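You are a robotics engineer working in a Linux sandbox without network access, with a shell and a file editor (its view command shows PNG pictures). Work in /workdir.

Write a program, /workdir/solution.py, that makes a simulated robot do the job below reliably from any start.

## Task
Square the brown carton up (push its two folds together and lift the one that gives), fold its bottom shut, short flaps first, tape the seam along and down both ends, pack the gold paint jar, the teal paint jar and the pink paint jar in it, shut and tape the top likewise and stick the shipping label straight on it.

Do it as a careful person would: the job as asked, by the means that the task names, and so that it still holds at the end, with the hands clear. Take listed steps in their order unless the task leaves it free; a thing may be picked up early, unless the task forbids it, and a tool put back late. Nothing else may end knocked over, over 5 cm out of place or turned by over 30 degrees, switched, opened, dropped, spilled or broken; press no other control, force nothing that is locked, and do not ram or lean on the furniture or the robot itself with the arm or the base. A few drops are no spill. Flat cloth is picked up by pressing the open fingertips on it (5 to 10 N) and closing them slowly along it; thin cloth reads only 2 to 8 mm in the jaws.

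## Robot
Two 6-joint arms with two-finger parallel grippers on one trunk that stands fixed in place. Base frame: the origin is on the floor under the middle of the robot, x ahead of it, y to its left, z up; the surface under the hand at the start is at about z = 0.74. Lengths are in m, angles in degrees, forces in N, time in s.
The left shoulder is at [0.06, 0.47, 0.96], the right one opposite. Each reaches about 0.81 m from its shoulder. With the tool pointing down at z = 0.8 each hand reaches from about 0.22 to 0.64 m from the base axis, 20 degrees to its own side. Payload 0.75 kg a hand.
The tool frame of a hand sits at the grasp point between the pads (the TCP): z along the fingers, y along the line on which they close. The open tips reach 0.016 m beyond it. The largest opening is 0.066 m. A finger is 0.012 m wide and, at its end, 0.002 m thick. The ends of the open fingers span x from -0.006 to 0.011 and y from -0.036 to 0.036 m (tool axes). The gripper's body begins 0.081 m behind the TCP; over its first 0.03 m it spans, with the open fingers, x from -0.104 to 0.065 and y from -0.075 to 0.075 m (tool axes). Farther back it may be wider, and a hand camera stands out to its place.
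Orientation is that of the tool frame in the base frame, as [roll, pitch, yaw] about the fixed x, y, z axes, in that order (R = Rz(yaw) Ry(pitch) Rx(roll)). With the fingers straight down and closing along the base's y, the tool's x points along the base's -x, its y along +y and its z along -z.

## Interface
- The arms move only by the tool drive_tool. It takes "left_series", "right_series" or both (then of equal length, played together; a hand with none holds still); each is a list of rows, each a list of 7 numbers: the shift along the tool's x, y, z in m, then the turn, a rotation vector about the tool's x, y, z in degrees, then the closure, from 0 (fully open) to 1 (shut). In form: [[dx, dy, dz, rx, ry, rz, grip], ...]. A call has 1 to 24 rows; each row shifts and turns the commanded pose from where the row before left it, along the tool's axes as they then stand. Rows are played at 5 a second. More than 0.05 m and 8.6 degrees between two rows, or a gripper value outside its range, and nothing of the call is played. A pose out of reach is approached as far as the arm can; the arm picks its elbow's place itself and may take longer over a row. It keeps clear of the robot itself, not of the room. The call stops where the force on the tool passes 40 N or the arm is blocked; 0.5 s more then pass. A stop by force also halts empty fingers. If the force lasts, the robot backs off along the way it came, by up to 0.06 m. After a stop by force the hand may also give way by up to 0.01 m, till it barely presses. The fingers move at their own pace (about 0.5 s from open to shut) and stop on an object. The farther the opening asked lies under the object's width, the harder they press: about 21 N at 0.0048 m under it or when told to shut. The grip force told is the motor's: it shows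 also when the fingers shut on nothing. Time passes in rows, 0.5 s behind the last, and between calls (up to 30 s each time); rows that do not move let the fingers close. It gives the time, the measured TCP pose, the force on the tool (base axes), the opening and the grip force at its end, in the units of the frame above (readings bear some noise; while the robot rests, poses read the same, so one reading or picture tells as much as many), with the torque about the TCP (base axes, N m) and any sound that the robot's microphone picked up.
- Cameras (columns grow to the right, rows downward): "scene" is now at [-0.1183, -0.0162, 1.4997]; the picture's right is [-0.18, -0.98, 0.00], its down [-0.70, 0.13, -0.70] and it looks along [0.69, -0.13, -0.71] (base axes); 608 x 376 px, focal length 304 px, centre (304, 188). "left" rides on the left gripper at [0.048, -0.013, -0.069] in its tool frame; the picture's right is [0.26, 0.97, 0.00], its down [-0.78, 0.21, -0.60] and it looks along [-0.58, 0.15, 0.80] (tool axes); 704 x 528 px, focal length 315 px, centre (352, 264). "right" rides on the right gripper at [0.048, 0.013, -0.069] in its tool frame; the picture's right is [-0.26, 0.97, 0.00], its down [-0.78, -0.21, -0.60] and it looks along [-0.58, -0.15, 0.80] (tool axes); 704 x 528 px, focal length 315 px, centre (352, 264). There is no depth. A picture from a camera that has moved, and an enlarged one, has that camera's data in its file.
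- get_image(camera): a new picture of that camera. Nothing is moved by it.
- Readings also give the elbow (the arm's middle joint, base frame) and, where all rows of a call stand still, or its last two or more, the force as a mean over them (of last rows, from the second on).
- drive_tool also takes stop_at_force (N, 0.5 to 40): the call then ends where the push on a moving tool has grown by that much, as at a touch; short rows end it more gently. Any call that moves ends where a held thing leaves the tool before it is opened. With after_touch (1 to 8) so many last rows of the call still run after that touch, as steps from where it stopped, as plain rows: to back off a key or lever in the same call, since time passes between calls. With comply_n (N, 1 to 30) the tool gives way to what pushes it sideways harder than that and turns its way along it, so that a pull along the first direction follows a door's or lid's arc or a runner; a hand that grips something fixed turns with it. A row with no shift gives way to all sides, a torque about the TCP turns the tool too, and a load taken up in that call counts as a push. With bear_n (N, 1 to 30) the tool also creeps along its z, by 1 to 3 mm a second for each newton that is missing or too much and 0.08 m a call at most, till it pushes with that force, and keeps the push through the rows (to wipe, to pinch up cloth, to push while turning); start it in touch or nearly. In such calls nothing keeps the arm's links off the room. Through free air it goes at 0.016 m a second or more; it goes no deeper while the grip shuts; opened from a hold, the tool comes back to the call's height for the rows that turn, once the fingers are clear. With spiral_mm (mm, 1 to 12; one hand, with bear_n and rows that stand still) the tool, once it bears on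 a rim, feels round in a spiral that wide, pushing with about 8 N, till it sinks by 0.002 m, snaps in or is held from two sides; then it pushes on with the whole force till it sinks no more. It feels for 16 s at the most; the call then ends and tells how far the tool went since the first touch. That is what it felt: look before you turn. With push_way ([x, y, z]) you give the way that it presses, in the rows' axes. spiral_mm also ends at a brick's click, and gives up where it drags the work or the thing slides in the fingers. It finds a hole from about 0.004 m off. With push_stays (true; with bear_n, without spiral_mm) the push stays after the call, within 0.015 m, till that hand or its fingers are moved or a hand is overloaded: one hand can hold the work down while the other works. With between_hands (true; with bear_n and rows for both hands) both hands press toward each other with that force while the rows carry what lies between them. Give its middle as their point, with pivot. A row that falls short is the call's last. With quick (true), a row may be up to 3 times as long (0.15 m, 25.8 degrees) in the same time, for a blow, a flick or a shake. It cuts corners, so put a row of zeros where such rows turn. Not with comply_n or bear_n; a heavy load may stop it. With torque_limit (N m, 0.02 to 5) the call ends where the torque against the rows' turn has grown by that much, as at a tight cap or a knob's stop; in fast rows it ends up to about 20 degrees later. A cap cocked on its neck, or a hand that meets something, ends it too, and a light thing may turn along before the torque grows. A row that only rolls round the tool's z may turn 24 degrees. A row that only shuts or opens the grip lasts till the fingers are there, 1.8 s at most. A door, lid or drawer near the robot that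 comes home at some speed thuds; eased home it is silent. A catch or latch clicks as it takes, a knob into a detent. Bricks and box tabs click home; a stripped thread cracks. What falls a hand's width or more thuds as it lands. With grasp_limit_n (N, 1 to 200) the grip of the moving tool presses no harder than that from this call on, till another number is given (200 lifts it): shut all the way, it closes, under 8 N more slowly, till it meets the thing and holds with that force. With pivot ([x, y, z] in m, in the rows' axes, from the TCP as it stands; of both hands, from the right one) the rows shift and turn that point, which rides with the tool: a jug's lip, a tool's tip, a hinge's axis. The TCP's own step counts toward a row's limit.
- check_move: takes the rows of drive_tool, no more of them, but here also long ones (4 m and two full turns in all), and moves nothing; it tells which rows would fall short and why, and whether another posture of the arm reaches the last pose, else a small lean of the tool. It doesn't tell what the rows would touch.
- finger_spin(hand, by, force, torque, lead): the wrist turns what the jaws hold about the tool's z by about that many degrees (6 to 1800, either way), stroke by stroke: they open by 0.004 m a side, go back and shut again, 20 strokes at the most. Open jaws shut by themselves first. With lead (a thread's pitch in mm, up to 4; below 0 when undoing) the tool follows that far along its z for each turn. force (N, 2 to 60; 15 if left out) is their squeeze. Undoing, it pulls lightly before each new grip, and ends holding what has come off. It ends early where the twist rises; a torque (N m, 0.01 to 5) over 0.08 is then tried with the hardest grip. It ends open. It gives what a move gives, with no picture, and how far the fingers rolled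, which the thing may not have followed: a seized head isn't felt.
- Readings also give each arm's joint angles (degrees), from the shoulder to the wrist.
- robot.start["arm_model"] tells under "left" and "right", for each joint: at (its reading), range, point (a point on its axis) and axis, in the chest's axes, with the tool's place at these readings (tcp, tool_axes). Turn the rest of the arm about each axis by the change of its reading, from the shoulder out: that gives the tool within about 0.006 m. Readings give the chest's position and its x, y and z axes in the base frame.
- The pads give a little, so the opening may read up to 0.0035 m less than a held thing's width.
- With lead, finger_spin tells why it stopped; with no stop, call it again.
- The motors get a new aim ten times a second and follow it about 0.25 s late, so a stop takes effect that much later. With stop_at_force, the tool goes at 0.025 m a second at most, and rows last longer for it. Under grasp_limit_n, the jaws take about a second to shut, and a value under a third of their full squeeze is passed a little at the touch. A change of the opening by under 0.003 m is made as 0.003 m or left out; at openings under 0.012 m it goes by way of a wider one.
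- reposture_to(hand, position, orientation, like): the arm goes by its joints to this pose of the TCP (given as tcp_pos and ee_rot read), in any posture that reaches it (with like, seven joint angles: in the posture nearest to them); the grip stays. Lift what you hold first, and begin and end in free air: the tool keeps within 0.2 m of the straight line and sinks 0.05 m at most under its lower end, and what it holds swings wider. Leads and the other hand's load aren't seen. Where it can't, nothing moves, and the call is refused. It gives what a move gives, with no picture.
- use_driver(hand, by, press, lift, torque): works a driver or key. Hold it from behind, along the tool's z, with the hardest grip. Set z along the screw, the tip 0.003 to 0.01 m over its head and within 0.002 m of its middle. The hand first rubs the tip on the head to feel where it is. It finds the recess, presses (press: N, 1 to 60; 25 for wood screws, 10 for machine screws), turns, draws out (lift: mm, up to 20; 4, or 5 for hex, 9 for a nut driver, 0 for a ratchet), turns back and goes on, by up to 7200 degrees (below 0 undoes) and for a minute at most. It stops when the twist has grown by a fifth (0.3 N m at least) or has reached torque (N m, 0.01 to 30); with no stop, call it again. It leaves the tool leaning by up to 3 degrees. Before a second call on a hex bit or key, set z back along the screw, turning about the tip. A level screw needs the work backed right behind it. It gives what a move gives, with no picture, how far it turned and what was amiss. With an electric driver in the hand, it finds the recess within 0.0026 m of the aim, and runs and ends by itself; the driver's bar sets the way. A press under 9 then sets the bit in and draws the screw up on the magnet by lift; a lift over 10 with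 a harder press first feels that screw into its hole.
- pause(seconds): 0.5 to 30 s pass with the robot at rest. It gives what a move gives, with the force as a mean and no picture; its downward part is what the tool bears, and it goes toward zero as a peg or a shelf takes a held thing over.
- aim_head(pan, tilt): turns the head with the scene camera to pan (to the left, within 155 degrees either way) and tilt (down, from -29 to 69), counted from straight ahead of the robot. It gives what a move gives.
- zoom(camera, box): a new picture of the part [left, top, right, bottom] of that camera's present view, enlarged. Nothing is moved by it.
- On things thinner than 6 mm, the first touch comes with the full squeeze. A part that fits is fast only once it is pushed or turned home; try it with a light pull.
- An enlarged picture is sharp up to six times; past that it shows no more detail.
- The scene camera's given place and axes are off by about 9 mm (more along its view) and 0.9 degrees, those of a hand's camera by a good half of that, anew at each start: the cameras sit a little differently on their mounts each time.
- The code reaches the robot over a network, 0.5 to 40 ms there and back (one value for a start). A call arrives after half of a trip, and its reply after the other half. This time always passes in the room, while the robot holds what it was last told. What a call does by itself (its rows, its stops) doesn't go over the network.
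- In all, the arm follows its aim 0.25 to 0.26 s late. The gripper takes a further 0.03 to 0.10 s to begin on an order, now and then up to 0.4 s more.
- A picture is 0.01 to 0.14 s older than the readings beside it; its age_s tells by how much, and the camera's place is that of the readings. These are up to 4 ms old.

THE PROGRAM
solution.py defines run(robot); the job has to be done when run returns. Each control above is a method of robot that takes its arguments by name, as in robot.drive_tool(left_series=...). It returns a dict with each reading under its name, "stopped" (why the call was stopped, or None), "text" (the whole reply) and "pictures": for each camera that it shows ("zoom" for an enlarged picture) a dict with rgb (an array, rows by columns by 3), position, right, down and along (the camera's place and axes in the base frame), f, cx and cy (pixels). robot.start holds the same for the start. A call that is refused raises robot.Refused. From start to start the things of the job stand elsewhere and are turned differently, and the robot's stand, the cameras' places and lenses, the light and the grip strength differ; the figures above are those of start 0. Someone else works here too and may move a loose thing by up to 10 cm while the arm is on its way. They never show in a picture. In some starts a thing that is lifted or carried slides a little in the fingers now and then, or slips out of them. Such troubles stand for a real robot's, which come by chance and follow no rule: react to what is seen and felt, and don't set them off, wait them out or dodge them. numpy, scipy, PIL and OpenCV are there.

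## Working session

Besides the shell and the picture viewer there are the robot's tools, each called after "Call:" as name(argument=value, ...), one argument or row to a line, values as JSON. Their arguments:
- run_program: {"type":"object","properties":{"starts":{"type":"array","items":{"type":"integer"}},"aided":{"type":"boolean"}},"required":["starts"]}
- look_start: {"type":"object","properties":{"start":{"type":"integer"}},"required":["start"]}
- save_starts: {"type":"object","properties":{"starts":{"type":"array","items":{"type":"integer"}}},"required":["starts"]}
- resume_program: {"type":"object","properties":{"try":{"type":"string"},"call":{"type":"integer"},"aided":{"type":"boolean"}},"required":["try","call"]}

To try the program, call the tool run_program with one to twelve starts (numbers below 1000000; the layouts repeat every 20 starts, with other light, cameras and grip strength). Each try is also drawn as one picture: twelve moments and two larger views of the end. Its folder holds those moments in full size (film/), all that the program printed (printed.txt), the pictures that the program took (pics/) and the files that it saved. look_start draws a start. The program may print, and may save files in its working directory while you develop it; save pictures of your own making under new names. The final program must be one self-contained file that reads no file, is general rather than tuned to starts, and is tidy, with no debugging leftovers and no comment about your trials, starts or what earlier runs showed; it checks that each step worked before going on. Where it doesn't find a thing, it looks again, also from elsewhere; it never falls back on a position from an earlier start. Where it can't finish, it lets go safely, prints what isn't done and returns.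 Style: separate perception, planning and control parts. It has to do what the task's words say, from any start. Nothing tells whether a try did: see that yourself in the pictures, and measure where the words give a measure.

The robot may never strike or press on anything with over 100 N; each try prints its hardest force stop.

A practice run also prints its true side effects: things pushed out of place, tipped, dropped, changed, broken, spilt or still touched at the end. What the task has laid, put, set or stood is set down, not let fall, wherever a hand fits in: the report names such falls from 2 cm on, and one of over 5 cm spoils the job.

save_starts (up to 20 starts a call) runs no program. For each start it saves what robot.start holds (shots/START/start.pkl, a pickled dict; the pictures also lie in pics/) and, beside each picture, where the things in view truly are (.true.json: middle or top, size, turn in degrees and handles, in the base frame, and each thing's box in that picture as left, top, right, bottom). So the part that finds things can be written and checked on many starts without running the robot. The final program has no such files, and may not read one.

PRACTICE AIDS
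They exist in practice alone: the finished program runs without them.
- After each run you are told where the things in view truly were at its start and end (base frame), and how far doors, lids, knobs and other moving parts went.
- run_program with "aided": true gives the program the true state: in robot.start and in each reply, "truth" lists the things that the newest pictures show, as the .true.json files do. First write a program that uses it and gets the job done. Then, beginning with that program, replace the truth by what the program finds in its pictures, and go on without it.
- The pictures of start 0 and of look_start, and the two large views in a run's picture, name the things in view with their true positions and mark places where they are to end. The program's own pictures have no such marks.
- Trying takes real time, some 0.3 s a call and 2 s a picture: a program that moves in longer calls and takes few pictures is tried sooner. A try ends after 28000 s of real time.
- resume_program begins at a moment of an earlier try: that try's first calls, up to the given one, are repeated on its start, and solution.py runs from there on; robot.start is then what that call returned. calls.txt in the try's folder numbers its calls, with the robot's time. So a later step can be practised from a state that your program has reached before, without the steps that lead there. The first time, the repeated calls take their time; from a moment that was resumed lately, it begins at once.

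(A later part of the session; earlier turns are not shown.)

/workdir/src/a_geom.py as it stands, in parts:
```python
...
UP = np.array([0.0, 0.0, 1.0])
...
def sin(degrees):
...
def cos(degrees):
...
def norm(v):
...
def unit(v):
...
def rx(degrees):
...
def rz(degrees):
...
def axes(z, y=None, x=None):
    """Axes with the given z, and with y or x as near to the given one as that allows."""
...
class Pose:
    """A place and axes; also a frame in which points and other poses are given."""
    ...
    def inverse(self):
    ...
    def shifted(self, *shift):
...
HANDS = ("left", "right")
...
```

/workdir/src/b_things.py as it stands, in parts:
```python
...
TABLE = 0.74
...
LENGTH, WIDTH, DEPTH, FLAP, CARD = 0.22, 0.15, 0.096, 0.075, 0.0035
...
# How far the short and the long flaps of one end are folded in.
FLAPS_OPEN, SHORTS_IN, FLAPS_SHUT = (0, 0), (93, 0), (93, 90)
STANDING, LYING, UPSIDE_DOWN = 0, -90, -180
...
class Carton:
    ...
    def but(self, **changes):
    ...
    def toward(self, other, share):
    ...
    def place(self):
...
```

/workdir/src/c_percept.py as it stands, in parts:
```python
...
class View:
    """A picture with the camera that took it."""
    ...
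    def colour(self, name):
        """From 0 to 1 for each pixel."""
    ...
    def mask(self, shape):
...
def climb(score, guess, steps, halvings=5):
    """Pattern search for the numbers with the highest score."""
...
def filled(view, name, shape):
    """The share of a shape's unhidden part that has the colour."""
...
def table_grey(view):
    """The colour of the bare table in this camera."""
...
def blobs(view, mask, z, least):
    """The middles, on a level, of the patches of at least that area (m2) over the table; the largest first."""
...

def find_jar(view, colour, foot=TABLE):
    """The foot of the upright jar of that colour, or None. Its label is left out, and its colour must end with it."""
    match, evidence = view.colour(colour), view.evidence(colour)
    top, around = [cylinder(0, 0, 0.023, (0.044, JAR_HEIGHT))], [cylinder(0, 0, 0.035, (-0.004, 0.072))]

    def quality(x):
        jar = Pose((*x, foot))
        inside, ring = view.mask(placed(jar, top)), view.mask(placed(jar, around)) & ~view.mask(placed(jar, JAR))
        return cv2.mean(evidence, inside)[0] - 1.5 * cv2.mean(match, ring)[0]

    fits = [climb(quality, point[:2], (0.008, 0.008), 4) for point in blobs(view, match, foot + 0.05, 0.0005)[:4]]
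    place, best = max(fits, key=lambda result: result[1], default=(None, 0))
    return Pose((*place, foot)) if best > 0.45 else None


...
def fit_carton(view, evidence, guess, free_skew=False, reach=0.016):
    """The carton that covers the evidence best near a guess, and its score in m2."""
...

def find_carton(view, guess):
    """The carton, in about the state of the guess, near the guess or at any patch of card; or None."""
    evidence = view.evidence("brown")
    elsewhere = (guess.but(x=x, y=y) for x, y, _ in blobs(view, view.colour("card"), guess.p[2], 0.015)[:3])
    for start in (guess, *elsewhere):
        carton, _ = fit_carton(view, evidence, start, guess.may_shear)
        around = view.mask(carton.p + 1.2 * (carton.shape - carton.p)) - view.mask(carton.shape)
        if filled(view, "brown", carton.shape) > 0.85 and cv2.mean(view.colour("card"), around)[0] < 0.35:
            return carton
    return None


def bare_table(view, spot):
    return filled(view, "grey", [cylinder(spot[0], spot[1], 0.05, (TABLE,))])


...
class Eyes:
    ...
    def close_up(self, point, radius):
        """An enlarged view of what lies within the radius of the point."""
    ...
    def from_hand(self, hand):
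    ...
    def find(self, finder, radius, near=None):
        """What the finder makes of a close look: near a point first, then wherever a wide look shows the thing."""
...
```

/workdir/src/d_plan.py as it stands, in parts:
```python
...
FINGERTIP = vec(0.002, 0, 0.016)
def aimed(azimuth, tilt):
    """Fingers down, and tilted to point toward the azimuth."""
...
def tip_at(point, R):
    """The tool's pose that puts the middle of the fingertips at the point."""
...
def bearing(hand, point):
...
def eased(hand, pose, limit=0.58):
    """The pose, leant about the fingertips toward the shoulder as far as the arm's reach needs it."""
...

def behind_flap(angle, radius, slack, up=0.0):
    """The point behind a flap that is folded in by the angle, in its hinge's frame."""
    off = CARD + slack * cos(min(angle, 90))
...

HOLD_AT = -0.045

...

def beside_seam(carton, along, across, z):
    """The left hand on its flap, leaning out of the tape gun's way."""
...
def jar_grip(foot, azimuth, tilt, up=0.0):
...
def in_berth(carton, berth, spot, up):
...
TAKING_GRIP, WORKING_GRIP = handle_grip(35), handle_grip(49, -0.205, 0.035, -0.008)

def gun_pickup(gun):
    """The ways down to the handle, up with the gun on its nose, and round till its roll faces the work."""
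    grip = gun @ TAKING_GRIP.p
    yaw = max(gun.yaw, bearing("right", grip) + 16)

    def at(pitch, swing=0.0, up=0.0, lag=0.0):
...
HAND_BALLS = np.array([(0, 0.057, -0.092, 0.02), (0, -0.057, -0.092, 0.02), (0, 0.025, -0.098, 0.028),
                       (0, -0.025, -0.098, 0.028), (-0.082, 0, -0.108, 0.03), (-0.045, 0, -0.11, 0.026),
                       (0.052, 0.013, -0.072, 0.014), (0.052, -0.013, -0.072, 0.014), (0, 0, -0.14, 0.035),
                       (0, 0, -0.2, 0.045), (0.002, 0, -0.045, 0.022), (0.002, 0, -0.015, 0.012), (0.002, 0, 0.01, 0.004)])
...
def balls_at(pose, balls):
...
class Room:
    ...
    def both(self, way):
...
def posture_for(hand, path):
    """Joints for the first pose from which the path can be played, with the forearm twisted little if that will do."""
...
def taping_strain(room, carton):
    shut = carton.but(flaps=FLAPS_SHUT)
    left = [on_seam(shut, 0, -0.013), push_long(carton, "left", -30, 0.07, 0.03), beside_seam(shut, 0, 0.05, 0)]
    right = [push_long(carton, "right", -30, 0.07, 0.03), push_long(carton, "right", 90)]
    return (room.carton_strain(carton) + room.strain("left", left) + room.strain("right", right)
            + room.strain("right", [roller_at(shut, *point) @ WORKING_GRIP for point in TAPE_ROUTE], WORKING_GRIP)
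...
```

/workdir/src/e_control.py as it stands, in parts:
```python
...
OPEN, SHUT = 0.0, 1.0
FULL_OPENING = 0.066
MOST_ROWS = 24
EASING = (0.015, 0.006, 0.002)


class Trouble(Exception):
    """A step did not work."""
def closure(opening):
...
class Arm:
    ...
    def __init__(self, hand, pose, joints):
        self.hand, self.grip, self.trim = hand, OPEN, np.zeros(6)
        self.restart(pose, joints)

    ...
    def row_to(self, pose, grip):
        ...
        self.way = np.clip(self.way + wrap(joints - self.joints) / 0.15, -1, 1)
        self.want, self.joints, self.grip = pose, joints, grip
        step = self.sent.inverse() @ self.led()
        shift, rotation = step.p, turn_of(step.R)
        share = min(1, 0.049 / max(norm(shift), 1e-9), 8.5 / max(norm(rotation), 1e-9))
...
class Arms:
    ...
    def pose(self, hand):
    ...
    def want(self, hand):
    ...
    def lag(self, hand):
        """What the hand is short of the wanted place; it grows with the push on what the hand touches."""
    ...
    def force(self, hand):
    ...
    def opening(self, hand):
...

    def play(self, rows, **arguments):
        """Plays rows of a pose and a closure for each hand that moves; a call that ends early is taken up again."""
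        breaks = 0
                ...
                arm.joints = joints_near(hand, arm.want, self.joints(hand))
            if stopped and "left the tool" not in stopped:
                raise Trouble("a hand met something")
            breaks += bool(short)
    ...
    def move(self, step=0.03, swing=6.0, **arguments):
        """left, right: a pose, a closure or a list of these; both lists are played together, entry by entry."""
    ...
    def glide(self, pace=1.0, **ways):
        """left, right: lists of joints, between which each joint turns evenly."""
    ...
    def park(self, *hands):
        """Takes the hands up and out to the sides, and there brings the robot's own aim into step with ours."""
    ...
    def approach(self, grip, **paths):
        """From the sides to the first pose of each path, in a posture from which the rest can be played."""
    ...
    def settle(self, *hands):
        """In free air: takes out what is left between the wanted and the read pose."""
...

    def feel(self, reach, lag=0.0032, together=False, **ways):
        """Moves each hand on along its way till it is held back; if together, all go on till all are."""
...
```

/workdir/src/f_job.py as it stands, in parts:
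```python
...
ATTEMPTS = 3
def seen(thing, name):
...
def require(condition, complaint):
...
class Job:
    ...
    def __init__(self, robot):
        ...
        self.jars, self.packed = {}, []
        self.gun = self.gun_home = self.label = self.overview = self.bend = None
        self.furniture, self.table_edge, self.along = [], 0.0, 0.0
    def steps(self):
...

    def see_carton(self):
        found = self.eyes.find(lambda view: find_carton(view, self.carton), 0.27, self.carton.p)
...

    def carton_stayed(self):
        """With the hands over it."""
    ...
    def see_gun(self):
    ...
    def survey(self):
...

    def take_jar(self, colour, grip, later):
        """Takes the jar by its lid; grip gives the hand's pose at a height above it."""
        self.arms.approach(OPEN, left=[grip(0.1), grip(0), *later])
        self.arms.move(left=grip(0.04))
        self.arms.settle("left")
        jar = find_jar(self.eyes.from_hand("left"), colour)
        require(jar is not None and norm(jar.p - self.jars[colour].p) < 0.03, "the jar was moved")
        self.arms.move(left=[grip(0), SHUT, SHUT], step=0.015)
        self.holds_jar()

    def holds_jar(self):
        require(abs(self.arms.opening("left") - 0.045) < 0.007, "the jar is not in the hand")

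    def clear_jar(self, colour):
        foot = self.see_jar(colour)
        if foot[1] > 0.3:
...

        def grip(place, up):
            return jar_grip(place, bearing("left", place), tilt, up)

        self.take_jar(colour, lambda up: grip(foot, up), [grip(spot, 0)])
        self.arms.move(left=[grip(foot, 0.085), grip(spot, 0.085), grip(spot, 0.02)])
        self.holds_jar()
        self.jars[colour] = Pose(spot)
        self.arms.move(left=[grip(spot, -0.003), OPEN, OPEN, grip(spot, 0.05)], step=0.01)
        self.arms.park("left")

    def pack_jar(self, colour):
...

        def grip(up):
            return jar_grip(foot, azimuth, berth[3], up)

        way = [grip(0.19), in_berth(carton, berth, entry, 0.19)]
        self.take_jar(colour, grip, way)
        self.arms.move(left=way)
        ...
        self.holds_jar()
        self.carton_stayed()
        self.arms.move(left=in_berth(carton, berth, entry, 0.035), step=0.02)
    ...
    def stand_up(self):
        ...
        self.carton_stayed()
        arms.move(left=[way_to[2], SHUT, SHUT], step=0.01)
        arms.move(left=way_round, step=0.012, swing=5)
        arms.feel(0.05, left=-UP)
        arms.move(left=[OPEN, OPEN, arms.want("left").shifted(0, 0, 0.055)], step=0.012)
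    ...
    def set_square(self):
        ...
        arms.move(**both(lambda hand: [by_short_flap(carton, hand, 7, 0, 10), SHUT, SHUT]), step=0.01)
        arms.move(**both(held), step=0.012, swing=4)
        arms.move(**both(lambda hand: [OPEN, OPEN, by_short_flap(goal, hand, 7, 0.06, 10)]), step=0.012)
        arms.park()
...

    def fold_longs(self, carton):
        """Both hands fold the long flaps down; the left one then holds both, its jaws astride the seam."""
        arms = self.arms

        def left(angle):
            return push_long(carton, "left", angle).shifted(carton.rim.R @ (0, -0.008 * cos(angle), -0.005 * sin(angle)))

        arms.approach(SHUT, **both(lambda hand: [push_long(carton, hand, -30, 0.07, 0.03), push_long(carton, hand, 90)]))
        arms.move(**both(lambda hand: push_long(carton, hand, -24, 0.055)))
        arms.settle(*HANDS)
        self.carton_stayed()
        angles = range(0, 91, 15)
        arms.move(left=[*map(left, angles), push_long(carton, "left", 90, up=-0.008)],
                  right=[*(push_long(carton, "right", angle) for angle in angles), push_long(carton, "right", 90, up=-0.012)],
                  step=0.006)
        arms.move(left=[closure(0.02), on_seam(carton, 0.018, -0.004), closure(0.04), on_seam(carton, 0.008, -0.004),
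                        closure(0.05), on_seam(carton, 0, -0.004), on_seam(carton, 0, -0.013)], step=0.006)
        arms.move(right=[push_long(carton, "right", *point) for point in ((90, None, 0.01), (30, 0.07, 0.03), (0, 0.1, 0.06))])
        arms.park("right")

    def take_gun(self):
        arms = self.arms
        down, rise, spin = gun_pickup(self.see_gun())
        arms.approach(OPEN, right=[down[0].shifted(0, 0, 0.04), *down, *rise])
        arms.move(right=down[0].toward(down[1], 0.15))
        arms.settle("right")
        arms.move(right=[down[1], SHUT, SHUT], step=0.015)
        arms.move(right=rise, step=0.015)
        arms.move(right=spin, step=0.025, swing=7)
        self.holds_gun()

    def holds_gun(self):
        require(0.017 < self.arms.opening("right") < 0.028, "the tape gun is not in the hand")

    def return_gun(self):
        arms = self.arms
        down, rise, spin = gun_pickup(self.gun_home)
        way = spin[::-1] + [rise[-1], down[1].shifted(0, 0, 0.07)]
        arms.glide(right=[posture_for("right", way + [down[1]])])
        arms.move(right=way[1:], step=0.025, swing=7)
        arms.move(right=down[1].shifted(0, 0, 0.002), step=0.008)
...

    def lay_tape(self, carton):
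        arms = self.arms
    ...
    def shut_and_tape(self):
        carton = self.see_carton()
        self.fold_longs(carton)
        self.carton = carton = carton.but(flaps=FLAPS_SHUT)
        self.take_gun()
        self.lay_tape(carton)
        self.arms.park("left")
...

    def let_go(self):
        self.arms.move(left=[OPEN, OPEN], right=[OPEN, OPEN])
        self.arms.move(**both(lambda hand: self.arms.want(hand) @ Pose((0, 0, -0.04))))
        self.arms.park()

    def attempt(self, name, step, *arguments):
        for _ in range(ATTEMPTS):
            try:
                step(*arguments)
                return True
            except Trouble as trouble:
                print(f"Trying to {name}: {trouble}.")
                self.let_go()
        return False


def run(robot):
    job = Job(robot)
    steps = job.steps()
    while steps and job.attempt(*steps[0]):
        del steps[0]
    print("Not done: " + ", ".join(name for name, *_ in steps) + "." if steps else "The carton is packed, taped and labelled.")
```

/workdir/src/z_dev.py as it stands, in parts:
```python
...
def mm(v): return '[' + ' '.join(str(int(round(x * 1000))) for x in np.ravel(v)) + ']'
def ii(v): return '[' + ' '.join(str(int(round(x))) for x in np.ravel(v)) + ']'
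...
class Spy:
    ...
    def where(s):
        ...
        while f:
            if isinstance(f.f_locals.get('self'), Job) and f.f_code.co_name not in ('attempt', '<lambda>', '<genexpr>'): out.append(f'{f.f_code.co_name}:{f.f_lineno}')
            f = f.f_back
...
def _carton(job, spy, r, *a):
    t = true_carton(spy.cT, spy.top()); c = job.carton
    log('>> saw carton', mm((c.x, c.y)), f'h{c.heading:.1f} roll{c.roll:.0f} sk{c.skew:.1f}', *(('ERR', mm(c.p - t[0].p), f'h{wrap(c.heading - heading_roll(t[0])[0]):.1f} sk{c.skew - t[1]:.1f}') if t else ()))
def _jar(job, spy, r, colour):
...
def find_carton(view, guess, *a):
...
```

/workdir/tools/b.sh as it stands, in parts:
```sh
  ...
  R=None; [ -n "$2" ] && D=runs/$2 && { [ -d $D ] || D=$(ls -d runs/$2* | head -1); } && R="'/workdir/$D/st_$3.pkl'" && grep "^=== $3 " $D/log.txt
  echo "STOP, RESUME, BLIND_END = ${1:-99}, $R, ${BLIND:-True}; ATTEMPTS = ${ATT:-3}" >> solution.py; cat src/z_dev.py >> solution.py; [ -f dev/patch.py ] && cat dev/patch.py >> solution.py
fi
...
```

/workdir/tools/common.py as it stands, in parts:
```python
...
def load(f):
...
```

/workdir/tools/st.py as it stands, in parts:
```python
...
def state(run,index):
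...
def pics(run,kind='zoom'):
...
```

View /workdir/v/a.png

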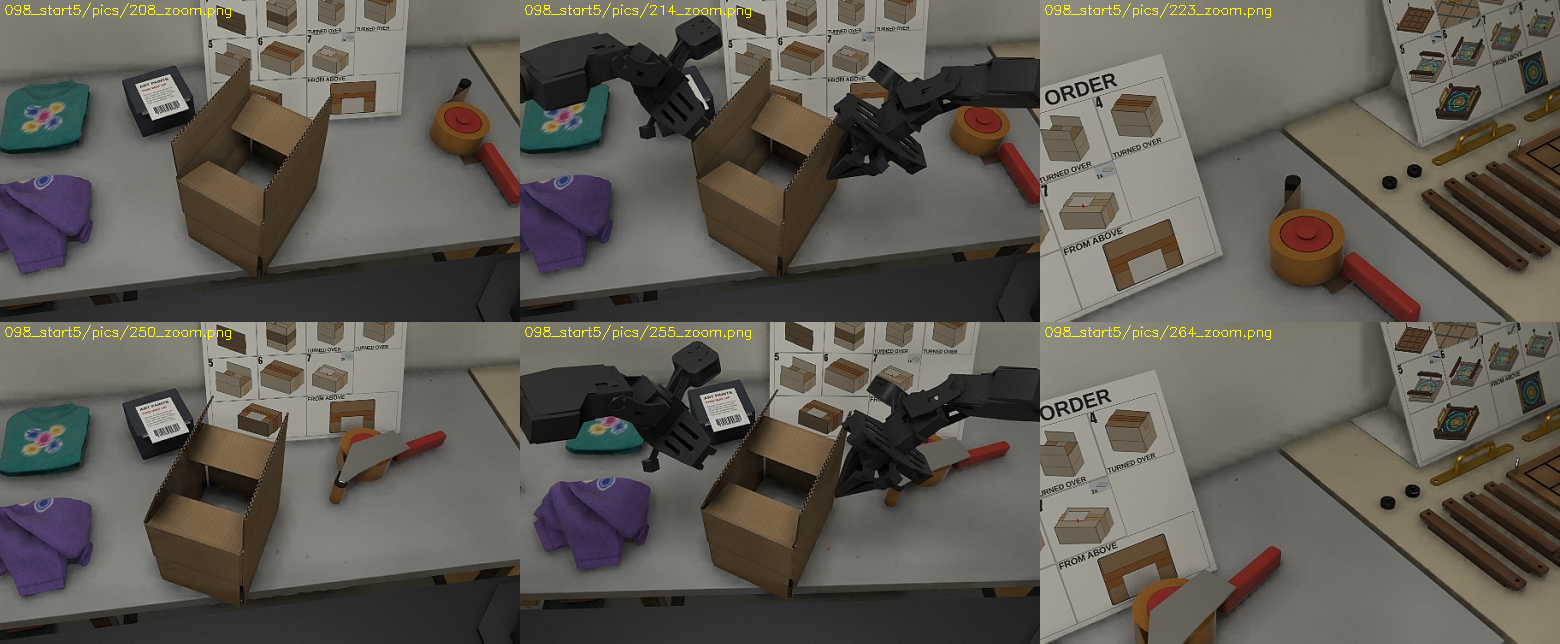

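View /workdir/v/b.png

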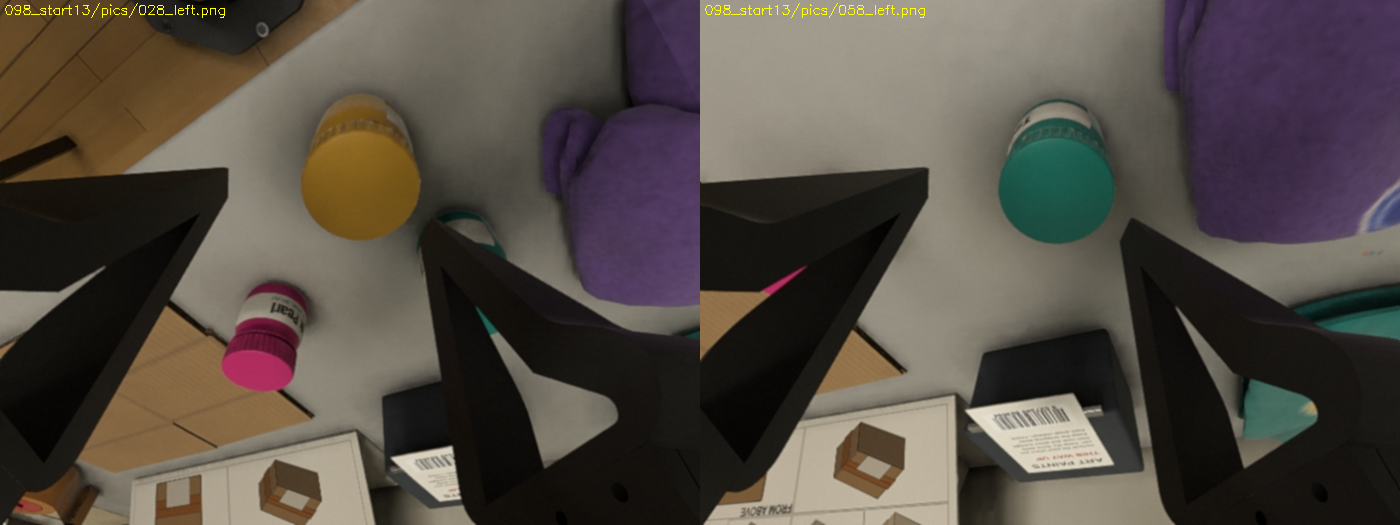

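```bash
cd /workdir
cat tools/study.py | head -50; ls shots | tr '\n' ' '; cat > /tmp/t.py <<'EOF'
exec(open('/workdir/tools/st.py').read())
P=pics('098_start13','left')
for p in P[1:]:
    v=View(p,grey=table_grey(View(p)))
    for c in ('gold','teal'):
        j=find_jar(v,c); print(p['file'][-12:],c,v.grey,None if j is None else j.p, [b[:2].round(3) for b in blobs(v,v.colour(c),TABLE+.05,.0005)])
import json
for n in range(20):
    T={}
    for f in glob.glob(f'/workdir/shots/{n}/pics/*.true.json')+glob.glob(f'/workdir/shots/{n}/*.true.json'):
        j=json.load(open(f)); j=j if isinstance(j,list) else j.get('things',j)
        T.update({t['name']:t for t in j})
    t=T.get('red tape gun')
    if t:
        G=Pose(t['centre'], rz(t['yaw'])) @ Pose((.1415, -.0505, 0)); g=G@TAKING_GRIP.p
        print(n,mm(g[:2]),t['yaw'],round(bearing('right',g)),'off',round(max(0,bearing('right',g)+16-t['yaw'])))
EOF
python3 /tmp/t.py
```

```text
from pt import *
exec(open('/workdir/src/d_plan.py').read())
import json
np.set_printoptions(precision=3,suppress=True,linewidth=220)
def layout(s):
    st=pickle.load(open(f'/workdir/shots/{s}/start.pkl','rb')); p=st['pictures']['scene']; V=View(p); V=View(p,grey=table_grey(V)); T={}
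    for f in glob.glob(f'/workdir/shots/{s}/pics/*.true.json'):
        for t in json.load(open(f))['things']: T[t['name']]=t
    dx,dy=np.round(np.array(T['purple t-shirt']['centre'][:2])-(.349,.253),2) if 'purple t-shirt' in T else (0,0)
    t=T['shipping label']; label=Pose(t['centre'],rz(t['yaw']+90))
    if 'carton leaflet' in T: t=T['carton leaflet']; leaf=on_table(*t['centre'][:2],t['yaw']+91.5)@Pose((-.079,0,0))
    else: leaf=find_leaflet(V) or on_table(.556+dx,-.28+dy)
    t=T['brown carton inside']; f=on_table(*t['top'][:2],t['yaw']+90)@(.042,-.075,0); flat=Carton(f[0],f[1],t['yaw']+90,LYING,FLAT_SKEW)
    gun=find_gun(V); 
    if gun is None: print('no gun',s); gun=on_table(.53+dx,-.63+dy,10,.029)
    shirts=[np.array([(.276,.334,0),(.246,.199,0),(.409,.165,0),(.397,.361,0)])+(dx,dy,.79),block((.52+dx,.68+dx),(.19+dy,.35+dy),(.795,))]
    return dict(V=V,T=T,dx=dx,dy=dy,label=label,leaf=leaf,flat=flat,gun=gun,fixed=shirts+placed(label,FEEDER)+placed(leaf,LEAFLET_BULK),edge=.19+dx)
if __name__=='__main__':
  for s in (map(int,sys.argv[1:]) if sys.argv[1:] else range(20)):
    t0=time.time(); L=layout(s); room=Room(L['fixed']+placed(L['gun'],GUN),L['edge']); free=Room(L['fixed'],L['edge']); f=lambda c:np.round(c.place,3).tolist(); r=lambda x:round(float(x),2)
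    goal=plan_opening(room,L['flat']); grip=plan_slide(room,L['flat'],goal); lying=goal.skewed(33.); st,slant=plan_standing(room,lying)
    t1=plan_taping(room,st.but(skew=0.)); u=lying_after(t1); h1=plan_hug(room,u); h2=plan_hug(room,h1); t2=plan_taping(room,h2)
    shut=t2.but(flaps=FLAPS_SHUT); lg,ls=plan_label(Room(L['fixed'][:2]+L['fixed'][3:]+[shut.shape.reshape(-1,3)],L['edge']),L['label'])
    print(s,(L['dx'].item(),L['dy'].item()),'edge',r(find_table_edge(L['V'])),'flat',f(L['flat']),'gun',L['gun'].p[:2],r(L['gun'].yaw),'\n   slide',grip,r(slide_strain(room,L['flat'],goal,grip)),'open',f(goal),r(opening_strain(room,goal,slant)),'stand',f(st),slant,r(standing_strain(room,lying,st,slant)),
      '\n   tape',f(t1),r(taping_strain(room,t1)),'h1',f(h1),r(hug_strain(room,u,h1)),'h2',f(h2),r(hug_strain(room,h1,h2)),r(packing_strain(room,h2)),'tape',f(t2),r(taping_strain(room,t2)),'label',lg,r(ls),round(time.time()-t0))
0 1 10 11 12 13 14 15 16 17 18 19 2 3 4 5 6 7 8 9 028_left.png gold [116.3463 110.9109  99.0475] [0.3489 0.1796 0.74  ] [array([0.348, 0.178])]
028_left.png teal [116.3463 110.9109  99.0475] None []
045_left.png gold [122.2558 116.5237 103.8   ] [0.3351 0.1677 0.74  ] [array([0.335, 0.166])]
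045_left.png teal [122.2558 116.5237 103.8   ] None []
058_left.png gold [117.9147 111.9473 100.034 ] None []
058_left.png teal [117.9147 111.9473 100.034 ] [0.5848 0.3718 0.74  ] [array([0.435, 0.199]), array([0.574, 0.332])]
070_left.png gold [111.0771 107.3925  95.8448] None []
070_left.png teal [111.0771 107.3925  95.8448] [0.5881 0.3735 0.74  ] [array([0.436, 0.199]), array([0.574, 0.332])]
17 [383 -496] 13.0 -5 off 0
19 [384 -644] 5.0 -28 off 0
```

```bash
cd /workdir && cat > /tmp/t.py <<'EOF'
exec(open('/workdir/tools/st.py').read())
seenl={}
for d in sorted(glob.glob('/workdir/runs/*')):
    s=int(d.split('start')[1])%20
    for f in glob.glob(d+'/survey.pkl')+glob.glob(d+'/st_1.pkl'):
        try: D=pickle.load(open(f,'rb')); T=D['T']
        except Exception as e: continue
        if isinstance(T,list): T={t['name']:t for t in T}
        t=T.get('red tape gun')
        if t:
            G=Pose(t['centre'], rz(t['yaw'])) @ Pose((.1415, -.0505, 0)); g=G@TAKING_GRIP.p
            seenl[s]=(mm(g[:2]),t['yaw'],round(bearing('right',g)),'off',round(max(0,bearing('right',g)+16-t['yaw'])))
for s in sorted(seenl): print(s,*seenl[s])
EOF
python3 /tmp/t.py; cat tools/g2.py | head -30
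```

```text
0 [339 -654] 14.0 -33 off 0
1 [400 -598] 8.0 -21 off 0
2 [358 -584] 10.0 -21 off 0
5 [405 -567] 3.0 -16 off 0
7 [408 -610] -2.0 -22 off 0
from study import *
r=lambda x:round(float(x),2)
for s in map(int,sys.argv[1:]):
    L=layout(s); room=Room(L['fixed']+placed(L['gun'],GUN),L['edge']); flat=L['flat']; t0=time.time()
    goal,along=plan_opening(room,flat); ly=goal.skewed(37.); st,sl=plan_standing(room,ly); ob=plan_overbending(room,st,-50.)
    print(s,L['dx'],L['dy'],flat.place,'->','same' if goal is flat else goal.place,r(opening_strain(room,goal,along)),'stand',st.place,sl,r(standing_strain(room,ly,st,sl)),'bent',ob.place,r(room.carton_strain(ob)+carrying_strain(room,ob)))
```

```bash
cd /workdir && python3 - <<'EOF'
import re
def sub(f,a,b,n=1):
    s=open(f).read(); assert s.count(a)>=1,(f,a); 
    if n==1: assert s.count(a)==1,(f,a,s.count(a))
    open(f,'w').write(s.replace(a,b))
def between(f,a,b,new):
    s=open(f).read(); i=s.index(a); j=s.index(b,i) if b else len(s); open(f,'w').write(s[:i]+new+s[j:])
C='src/c_percept.py'; D='src/d_plan.py'; E='src/e_control.py'; F='src/f_job.py'
# ---- perception
sub(C,'''def find_jar(view, colour, foot=TABLE):''','''def find_jar(view, colour, near=None, foot=TABLE):''')
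sub(C,'''    fits = [climb(quality, point[:2], (0.008, 0.008), 4) for point in blobs(view, match, foot + 0.05, 0.0005)[:4]]
''','''    points = blobs(view, match, foot + 0.05, 0.0005)[:4] if near is None else [near]
    fits = [climb(quality, point[:2], (0.008, 0.008), 4) for point in points]
''')
between(C,'def find_carton(view, guess):','def bare_table','''def find_carton(view, *guesses):
    """The carton in the state of the guess that fits best, near the guesses or at any patch of card; or None."""
    evidence = view.evidence("brown")
    elsewhere = (point[:2] for point in blobs(view, view.colour("card"), guesses[0].p[2], 0.015)[:3])
    for x, y in (guesses[0].p[:2], *elsewhere):
        fits = [fit_carton(view, evidence, guess.but(x=x, y=y), guess.may_shear) for guess in guesses]
        carton, _ = max(fits, key=lambda fit: fit[1])
        around = view.mask(carton.p + 1.2 * (carton.shape - carton.p)) - view.mask(carton.shape)
        if filled(view, "brown", carton.shape) > 0.85 and cv2.mean(view.colour("card"), around)[0] < 0.35:
            return carton
    return None


''')
# ---- plan
between(D,'def behind_flap','HOLD_AT = ','')
between(D,'HOLD_AT = ','def beside_seam','''HOLD_AT, HOLDING_GAP = -0.045, 0.048
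# The angles through which the far and the near long flap go together; the near one passes under the left hand.
LONG_FOLDS = ((0, 0), (10, 12), (20, 30), (27, 50), (34, 70), (45, 85), (60, 90), (75, 90), (90, 90))


def on_seam(carton, across, z):
    """The left hand over the seam, its jaws across it."""
    rim = carton.rim
    R = eased("left", tip_at(rim @ (HOLD_AT, 0, -0.013), aimed(rim.yaw - 22, 30)), 0.575).R
    return tip_at(rim @ (HOLD_AT, across, z), R)


def push_long(carton, hand, angle, up=0.0):
    """The outer finger's pad on a long flap that is folded in by the angle. It drags down, which keeps the carton in place."""
    hinge = carton.hinge("long", hand)
    if hand == "left":
        R, along = on_seam(carton, 0, 0).R, HOLD_AT
    else:
        R, along = hinge.R @ rz(28) @ axes((0, -sin(41), -cos(41)), x=(1, 0, 0)), -HOLD_AT - 0.055
    pad = hinge @ (rx(angle) @ (along, CARD / 2, np.interp(angle, (0, 35), (0.055, 0.05))) + up * UP)
    return tip_at(pad - np.sign(R[:, 1] @ hinge.R[:, 1]) * R[:, 1] * HOLDING_GAP / 2, R)


''')
sub(D,'''    left = [on_seam(shut, 0, -0.013), push_long(carton, "left", -30, 0.07, 0.03), beside_seam(shut, 0, 0.05, 0)]
    right = [push_long(carton, "right", -30, 0.07, 0.03), push_long(carton, "right", 90)]
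''','''    left = [on_seam(shut, 0, -0.013), push_long(carton, "left", -18, 0.045), beside_seam(shut, 0, 0.05, 0)]
    right = [push_long(carton, "right", -18, 0.045), push_long(carton, "right", 90)]
''')
sub(D,'''def gun_pickup(gun):
    """The ways down to the handle, up with the gun on its nose, and round till its roll faces the work."""
    grip = gun @ TAKING_GRIP.p
    yaw = max(gun.yaw, bearing("right", grip) + 16)
''','''def gun_pickup(gun, askew=16):
    """The ways down to the handle, up with the gun on its nose, and round till its roll faces the work.

    The hand keeps askew to the arm by that much, so that the wrist is never straight.
    """
    grip = gun @ TAKING_GRIP.p
    yaw = max(gun.yaw, bearing("right", grip) + askew)
''')
# ---- control
sub(E,'''        self.hand, self.grip, self.trim = hand, OPEN, np.zeros(6)
''','''        self.hand, self.grip, self.trim, self.holds = hand, OPEN, np.zeros(6), None
''')
sub(E,'''        self.want, self.joints, self.grip = pose, joints, grip
''','''        self.want, self.joints, self.grip = pose, joints, grip
        self.holds = self.holds if grip == SHUT else None
''')
sub(E,'''EASING = (0.015, 0.006, 0.002)
''','''EASING = (0.015, 0.006, 0.002)
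WIDTHS = {"jar": (0.036, 0.056), "tape gun": (0.017, 0.03), "carton": (0.0012, 0.012)}
''')
sub(E,'''            if stopped and "left the tool" not in stopped:
''','''                if arm.holds:
                    self.hold(hand, arm.holds)
            if stopped and "left the tool" not in stopped:
''')
sub(E,'''    def play(self, rows, **arguments):
''','''    def hold(self, hand, thing):
        """Checks that the thing is in the shut hand, now and after each call till the hand is opened."""
        least, most = WIDTHS[thing]
        self.arms[hand].holds = thing if least < self.opening(hand) < most else None
        if not self.holds(hand):
            raise Trouble(f"the {thing} is not in the hand")

    def holds(self, hand):
        return self.arms[hand].holds

    def relax(self):
        """Takes the pressure off whatever the hands touch."""
        for hand, arm in self.arms.items():
            arm.want = self.pose(hand).shifted(0, 0, 0.002)
        self.move(**both(self.want))

    def play(self, rows, **arguments):
''')
between(E,'    def feel(',None,'''    def feel(self, reach, together=False, **ways):
        """Moves each hand on along its way till it is held back; if together, all go on till all are.

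        A stretched arm shows the touch by its lag and a folded one by the force, which has less friction in it upward.
        """
        for _ in range(int(reach / 0.0035) + 1):
            free = [hand for hand, way in ways.items()
                    if self.lag(hand) @ way < 0.0032 and -self.force(hand) @ way < 25 - 10 * abs(way[2])]
            if not free:
                return
            self.move(**{hand: self.want(hand).shifted(0.0035 * ways[hand]) for hand in (ways if together else free)})
        raise Trouble("a hand felt nothing where it should")
''')
# ---- job
between(F,'    def see_carton(self):','    def carton_stayed','''    def see_carton(self, *others):
        """Finds the carton, in the state that it should be in or in one of the others."""
        found = self.eyes.find(lambda view: find_carton(view, self.carton, *others), 0.27, self.carton.p)
        self.carton = seen(found, "carton")
        return self.carton

''')
between(F,'    def take_jar(','    def clear_jar','''    def take_jar(self, colour, grip, later):
        """Takes the jar by its lid; grip gives the hand's pose for a jar's foot and a height above it."""
        arms, foot = self.arms, self.jars[colour].p
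        arms.approach(OPEN, left=[grip(foot, 0.1), grip(foot, 0), *later])
        arms.move(left=grip(foot, 0.04))
        arms.settle("left")
        jar = find_jar(self.eyes.from_hand("left"), colour, foot)
        require(jar is not None and norm(jar.p - foot) < 0.025, "the jar was moved")
        foot = foot + 0.7 * (jar.p - foot)
        arms.move(left=[grip(foot, 0.03), grip(foot, 0), SHUT, SHUT], step=0.015)
        arms.hold("left", "jar")
        self.jar_home = grip(foot, 0)
        return foot

''')
sub(F,'''        self.take_jar(colour, lambda up: grip(foot, up), [grip(spot, 0)])
        self.arms.move(left=[grip(foot, 0.085), grip(spot, 0.085), grip(spot, 0.02)])
        self.holds_jar()
        self.jars[colour] = Pose(spot)
        self.arms.move(left=[grip(spot, -0.003), OPEN, OPEN, grip(spot, 0.05)], step=0.01)
        self.arms.park("left")
''','''        foot = self.take_jar(colour, grip, [grip(spot, 0)])
        self.arms.move(left=[grip(foot, 0.085), grip(spot, 0.085)])
        self.jars[colour] = Pose(spot)
        self.set_jar_down(grip(spot, 0))
        self.arms.park("left")

    def set_jar_down(self, grip):
        self.arms.move(left=grip.shifted(0, 0, 0.02))
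        self.arms.move(left=[grip.shifted(0, 0, -0.003), OPEN, OPEN, grip.shifted(0, 0, 0.05)], step=0.01)
''')
sub(F,'''        def grip(up):
            return jar_grip(foot, azimuth, berth[3], up)

        way = [grip(0.19), in_berth(carton, berth, entry, 0.19)]
''','''        def grip(place, up):
            return jar_grip(place, azimuth, berth[3], up)

        way = [grip(foot, 0.19), in_berth(carton, berth, entry, 0.19)]
''')
sub(F,'''        self.holds_jar()
        self.carton_stayed()''','''        self.carton_stayed()''')
sub(F,"self.gun = self.gun_home = self.label = self.overview = self.bend = None","self.gun = self.gun_home = self.jar_home = self.label = self.overview = self.bend = None")
sub(F,'''        arms.move(left=[way_to[2], SHUT, SHUT], step=0.01)
        arms.move(left=way_round, step=0.012, swing=5)
''','''        arms.move(left=[way_to[2], SHUT, SHUT, way_round[0]], step=0.01)
        arms.hold("left", "carton")
        arms.move(left=way_round[1:], step=0.012, swing=5)
''')
sub(F,'''        arms.move(**both(held), step=0.012, swing=4)
''','''        for hand in HANDS:
            arms.hold(hand, "carton")
        arms.move(**both(held), step=0.012, swing=4)
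''')
between(F,'    def fold_longs(','    def lay_tape','''    def fold_longs(self, carton):
        """Both hands fold the long flaps down; the left one then holds both, its jaws astride the seam."""
        arms = self.arms
        arms.approach(closure(HOLDING_GAP), **both(lambda hand: [push_long(carton, hand, -18, 0.06), push_long(carton, hand, 90)]))
        arms.move(**both(lambda hand: push_long(carton, hand, -18, 0.04)))
        arms.settle(*HANDS)
        self.carton_stayed()
        folding = {hand: [push_long(carton, hand, angle) for angle in (-18, *angles)]
                   for hand, angles in zip(HANDS, zip(*LONG_FOLDS))}
        arms.move(left=folding["left"] + [on_seam(carton, 0, -0.011)],
                  right=folding["right"] + [push_long(carton, "right", 90, -0.004)], step=0.006)
        arms.move(right=[push_long(carton, "right", 90, 0.015), push_long(carton, "right", 0, 0.04)])
        arms.park("right")
        self.carton = carton.but(flaps=FLAPS_SHUT)
        require(self.see_carton(carton.but(flaps=HALF_SHUT)).flaps == FLAPS_SHUT, "the long flaps did not go down")
        return self.carton

    def take_gun(self):
        arms = self.arms
        down, rise, spin = gun_pickup(self.see_gun())
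        arms.approach(OPEN, right=[down[0].shifted(0, 0, 0.04), *down, *rise])
        arms.move(right=down[0].toward(down[1], 0.15))
        arms.settle("right")
        self.eyes.close_up(self.gun.p, 0.25)
        self.eyes.from_hand("right")
        arms.move(right=[down[1], SHUT, SHUT], step=0.015)
        arms.hold("right", "tape gun")
        arms.move(right=rise, step=0.015)
        arms.move(right=spin, step=0.025, swing=7)

    def return_gun(self):
        arms = self.arms
        down, rise, spin = gun_pickup(self.gun_home, askew=10)
        way = spin[::-1] + [rise[-1], down[1].shifted(0, 0, 0.07)]
        arms.glide(right=[posture_for("right", way + [down[1]])])
        arms.move(right=way[1:], step=0.025, swing=7)
        arms.move(right=down[1].shifted(0, 0, 0.002), step=0.008)
        arms.move(right=[OPEN, OPEN, down[0], down[0].shifted(0, 0, 0.05)], step=0.015)
        self.gun = self.gun_home

''')
sub(F,'''        carton = self.see_carton()
        self.fold_longs(carton)
        self.carton = carton = carton.but(flaps=FLAPS_SHUT)
        self.take_gun()
''','''        carton = self.fold_longs(self.see_carton(*(self.carton.but(flaps=flaps) for flaps in (SHORTS_IN, HALF_SHUT)
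                                                   if flaps != self.carton.flaps)))
        self.take_gun()
''')
between(F,'    def let_go(','def run(','''    def let_go(self):
        """Puts back a jar or the tape gun, leaves anything else where it is, and parks the arms."""
        arms = self.arms
        arms.relax()
        if arms.holds("right") == "tape gun":
            arms.move(right=arms.want("right").shifted(unit(arms.want("right").p - self.carton.p) * 0.03 + 0.08 * UP), step=0.015)
        if arms.holds("left") == "jar":
            height = max(arms.want("left").p[2], self.jar_home.p[2] + 0.19)
            arms.move(left=[Pose((*pose.p[:2], height), pose.R) for pose in (arms.want("left"), self.jar_home)])
            self.set_jar_down(self.jar_home)
        free = [hand for hand in HANDS if arms.holds(hand) != "tape gun"]
        arms.move(**{hand: [closure(min(FULL_OPENING, arms.opening(hand) + 0.008))] * 2 + [arms.want(hand) @ Pose((0, 0, -0.04))]
                     for hand in free}, step=0.012)
        arms.park(*free)
        if arms.holds("right"):
            self.return_gun()
            arms.park("right")

    def succeeds(self, name, step, *arguments):
        try:
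            step(*arguments)
            return True
        except (Trouble, self.arms.robot.Refused) as trouble:
            print(f"Trying to {name}: {trouble}.")
            return False

    def attempt(self, *step):
        for _ in range(ATTEMPTS):
            if self.succeeds(*step):
                return True
            if not any(self.succeeds("let go", self.let_go) for _ in range(ATTEMPTS)):
                break
        return False


''')
sub('src/b_things.py','FLAPS_OPEN, SHORTS_IN, FLAPS_SHUT = (0, 0), (93, 0), (93, 90)','FLAPS_OPEN, SHORTS_IN, HALF_SHUT, FLAPS_SHUT = (0, 0), (93, 0), (93, 45), (93, 90)')
Z='src/z_dev.py'
sub(Z,"not in ('attempt', '<lambda>', '<genexpr>')","not in ('attempt', 'succeeds', '<lambda>', '<genexpr>')")
sub(Z,"""f'h{c.heading:.1f} roll{c.roll:.0f} sk{c.skew:.1f}',""","""f'h{c.heading:.1f} roll{c.roll:.0f} sk{c.skew:.1f} fl{c.flaps[1]}',""")
sub(Z,"    steps = job.steps()\n","    steps = job.steps(); vars(job).setdefault('jar_home', None); [vars(a).setdefault('holds', None) for a in job.arms.arms.values()]\n")
EOF
grep -n "CARD / 2" src/d_plan.py; cat tools/dry.py | head -40; tools/b.sh 99
```

```text
105:    pad = rx(angle) @ (0, CARD / 2, 0.05)
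128:    pad = hinge @ (rx(angle) @ (along, CARD / 2, np.interp(angle, (0, 35), (0.055, 0.05))) + up * UP)
"""dry.py [state.pkl]: runs solution.py on a kinematic stub (static truth); prints low joint rooms"""
import sys,os,pickle,runpy,numpy as np
from scipy.spatial.transform import Rotation as Ro
os.makedirs('/tmp/dry',exist_ok=True); os.chdir('/tmp/dry')
S=runpy.run_path('/workdir/solution.py'); Pose=S['Pose']; wrap=S['wrap']; JR=S['JOINT_RANGE']
def near(h,P,j0):
    j=S['joints_for'](h,S['within_reach'](h,P))
    return min((j0+wrap(o-j0) for o in (j,S['flip_wrist'](j))),key=lambda o:np.linalg.norm(o-j0))
class Fake:
    class Refused(Exception): pass
    def __init__(s,st):
        s.T=list(st['T'].values()); s.P={h:Pose(*st['arms'][h]['want']) for h in S['HANDS']}; s.g={h:st['arms'][h]['grip'] for h in s.P}; s.n=0
        s.j={h:np.array(st['j'][h]) if 'j' in st else S['posture_for'](h,s.P[h]) for h in s.P}
        s.view=dict(st['view'],rgb=np.zeros((376,608,3),np.uint8)); s.start=s.r()
    def r(s):
        o=dict(time_s=0,stopped=None,text='',truth=s.T,pictures={k:s.view for k in('scene','left','right','zoom')})
        for h,P in s.P.items(): o.update({h+'_joint angles':list(np.insert(s.j[h],2,0)),h+'_tcp_pos':list(P.p),h+'_ee_rot':list(Ro.from_matrix(P.R).as_euler('xyz',degrees=True)),h+'_ft_force':[0,0,0],h+'_ft_torque':[0,0,0],h+'_width':max(.004,.066*(1-s.g[h])),h+'_gripper_force':20*s.g[h]})
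        return o
    def __getattr__(s,name):
        def f(**k):
            s.n+=1
            if name=='drive_tool':
                for h in s.P:
                    room=180; far=0
                    for r in k.get(h+'_series',[]):
                        s.P[h]=s.P[h]@Pose(r[:3],S['turn'](r[3:6])); s.g[h]=r[6]; s.j[h]=near(h,s.P[h],s.j[h])
                        room=min(room,np.minimum(s.j[h]-JR[:,0],JR[:,1]-s.j[h]).min()); far=max(far,S['norm'](S['within_reach'](h,s.P[h]).p-s.P[h].p))
                    if room<10 or far>0 or s.j[h][2]<30: print('call',s.n,h,'room',round(room),'far',round(far,3),np.round(s.P[h].p,3),np.round(s.j[h]))
            if name=='reposture_to':
                s.P[k['hand']]=Pose(k['position'],Ro.from_euler('xyz',k['orientation'],degrees=True).as_matrix()); s.j[k['hand']]=np.delete(k['like'],2)
            return s.r()
        return f
import re
st=sys.argv[1] if len(sys.argv)>1 else re.findall(r"Dev\(robot,'([^']+)'",open('/workdir/solution.py').read())[-1]
R=Fake(pickle.load(open(st,'rb'))); S['run'](R); print('dry ok',R.n,'calls')
```

```bash
cd /workdir && python3 - <<'EOF'
s=open('src/f_job.py').read()
s=s.replace('''        arms.move(left=[way_to[2], SHUT, SHUT, way_round[0]], step=0.01)
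        arms.hold("left", "carton")
        arms.move(left=way_round[1:], step=0.012, swing=5)
''','''        arms.move(left=[way_to[2], SHUT, SHUT, *way_round[:2]], step=0.01, swing=5)
        arms.hold("left", "carton")
        arms.move(left=way_round[2:], step=0.012, swing=5)
''')
open('src/f_job.py','w').write(s)
EOF
cat > /tmp/t.py <<'EOF'
exec(open('/workdir/tools/st.py').read())
job,T=state('098_start5',9); c=job.carton; I=c.rim.inverse()
for a,b in ((-18,-18),)+LONG_FOLDS:
    P={'left':push_long(c,'left',a),'right':push_long(c,'right',b)}
    B={h:balls_at(P[h],HAND_BALLS) for h in P}
    gap=min(norm(p[:3]-q[:3])-p[3]-q[3] for p in B['left'] for q in B['right'])
    print(a,b,*(mm(I@(P[h]@(FINGERTIP+(0,s*.024,0)))) for h in P for s in(1,-1)),round(gap,3),*(ii(posture_for(h,[P[h]])) for h in P))
print(mm(I@on_seam(c,0,0).p),mm(I@push_long(c,'left',90).p))
room=job.room(); print(taping_strain(room,c))
EOF
python3 /tmp/t.py
```

```text
-18 -18 [-42 95 52] [-60 51 52] [-10 -63 83] [7 -95 52] 0.131 [56 21 83 3 47 -5] [38 -7 121 42 41 21]
0 0 [-42 78 55] [-60 34 55] [-10 -46 86] [7 -78 55] 0.099 [58 21 81 1 48 -2] [39 -4 117 41 42 23]
10 12 [-42 69 53] [-60 25 53] [-10 -35 84] [7 -67 52] 0.08 [59 22 80 0 48 -1] [39 -2 115 41 41 23]
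20 30 [-42 60 50] [-60 16 50] [-10 -21 76] [7 -53 45] 0.06 [60 23 79 0 48 0] [40 1 113 42 40 23]
27 50 [-42 55 46] [-60 11 46] [-10 -8 65] [7 -39 33] 0.047 [60 24 79 -1 47 1] [40 4 111 43 39 22]
34 70 [-42 50 43] [-60 6 43] [-10 2 50] [7 -30 19] 0.04 [61 24 79 -1 47 2] [41 7 111 45 37 19]
45 85 [-42 43 37] [-60 -2 37] [-10 5 38] [7 -27 6] 0.037 [62 25 79 -2 46 3] [41 9 111 47 35 17]
60 90 [-42 34 27] [-60 -10 27] [-10 5 33] [7 -27 2] 0.029 [63 26 79 -2 45 4] [41 9 112 47 35 16]
75 90 [-42 29 15] [-60 -16 15] [-10 5 33] [7 -27 2] 0.021 [63 27 79 -3 43 5] [41 9 112 47 35 16]
90 90 [-42 27 2] [-60 -18 2] [-10 5 33] [7 -27 2] 0.015 [63 28 80 -3 42 6] [41 9 112 47 35 16]
[-51 2 15] [-56 7 17]
0.11937732595338954
```

```bash
cd /workdir && ATT=2 tools/b.sh 99
```

```text
(no output)
```

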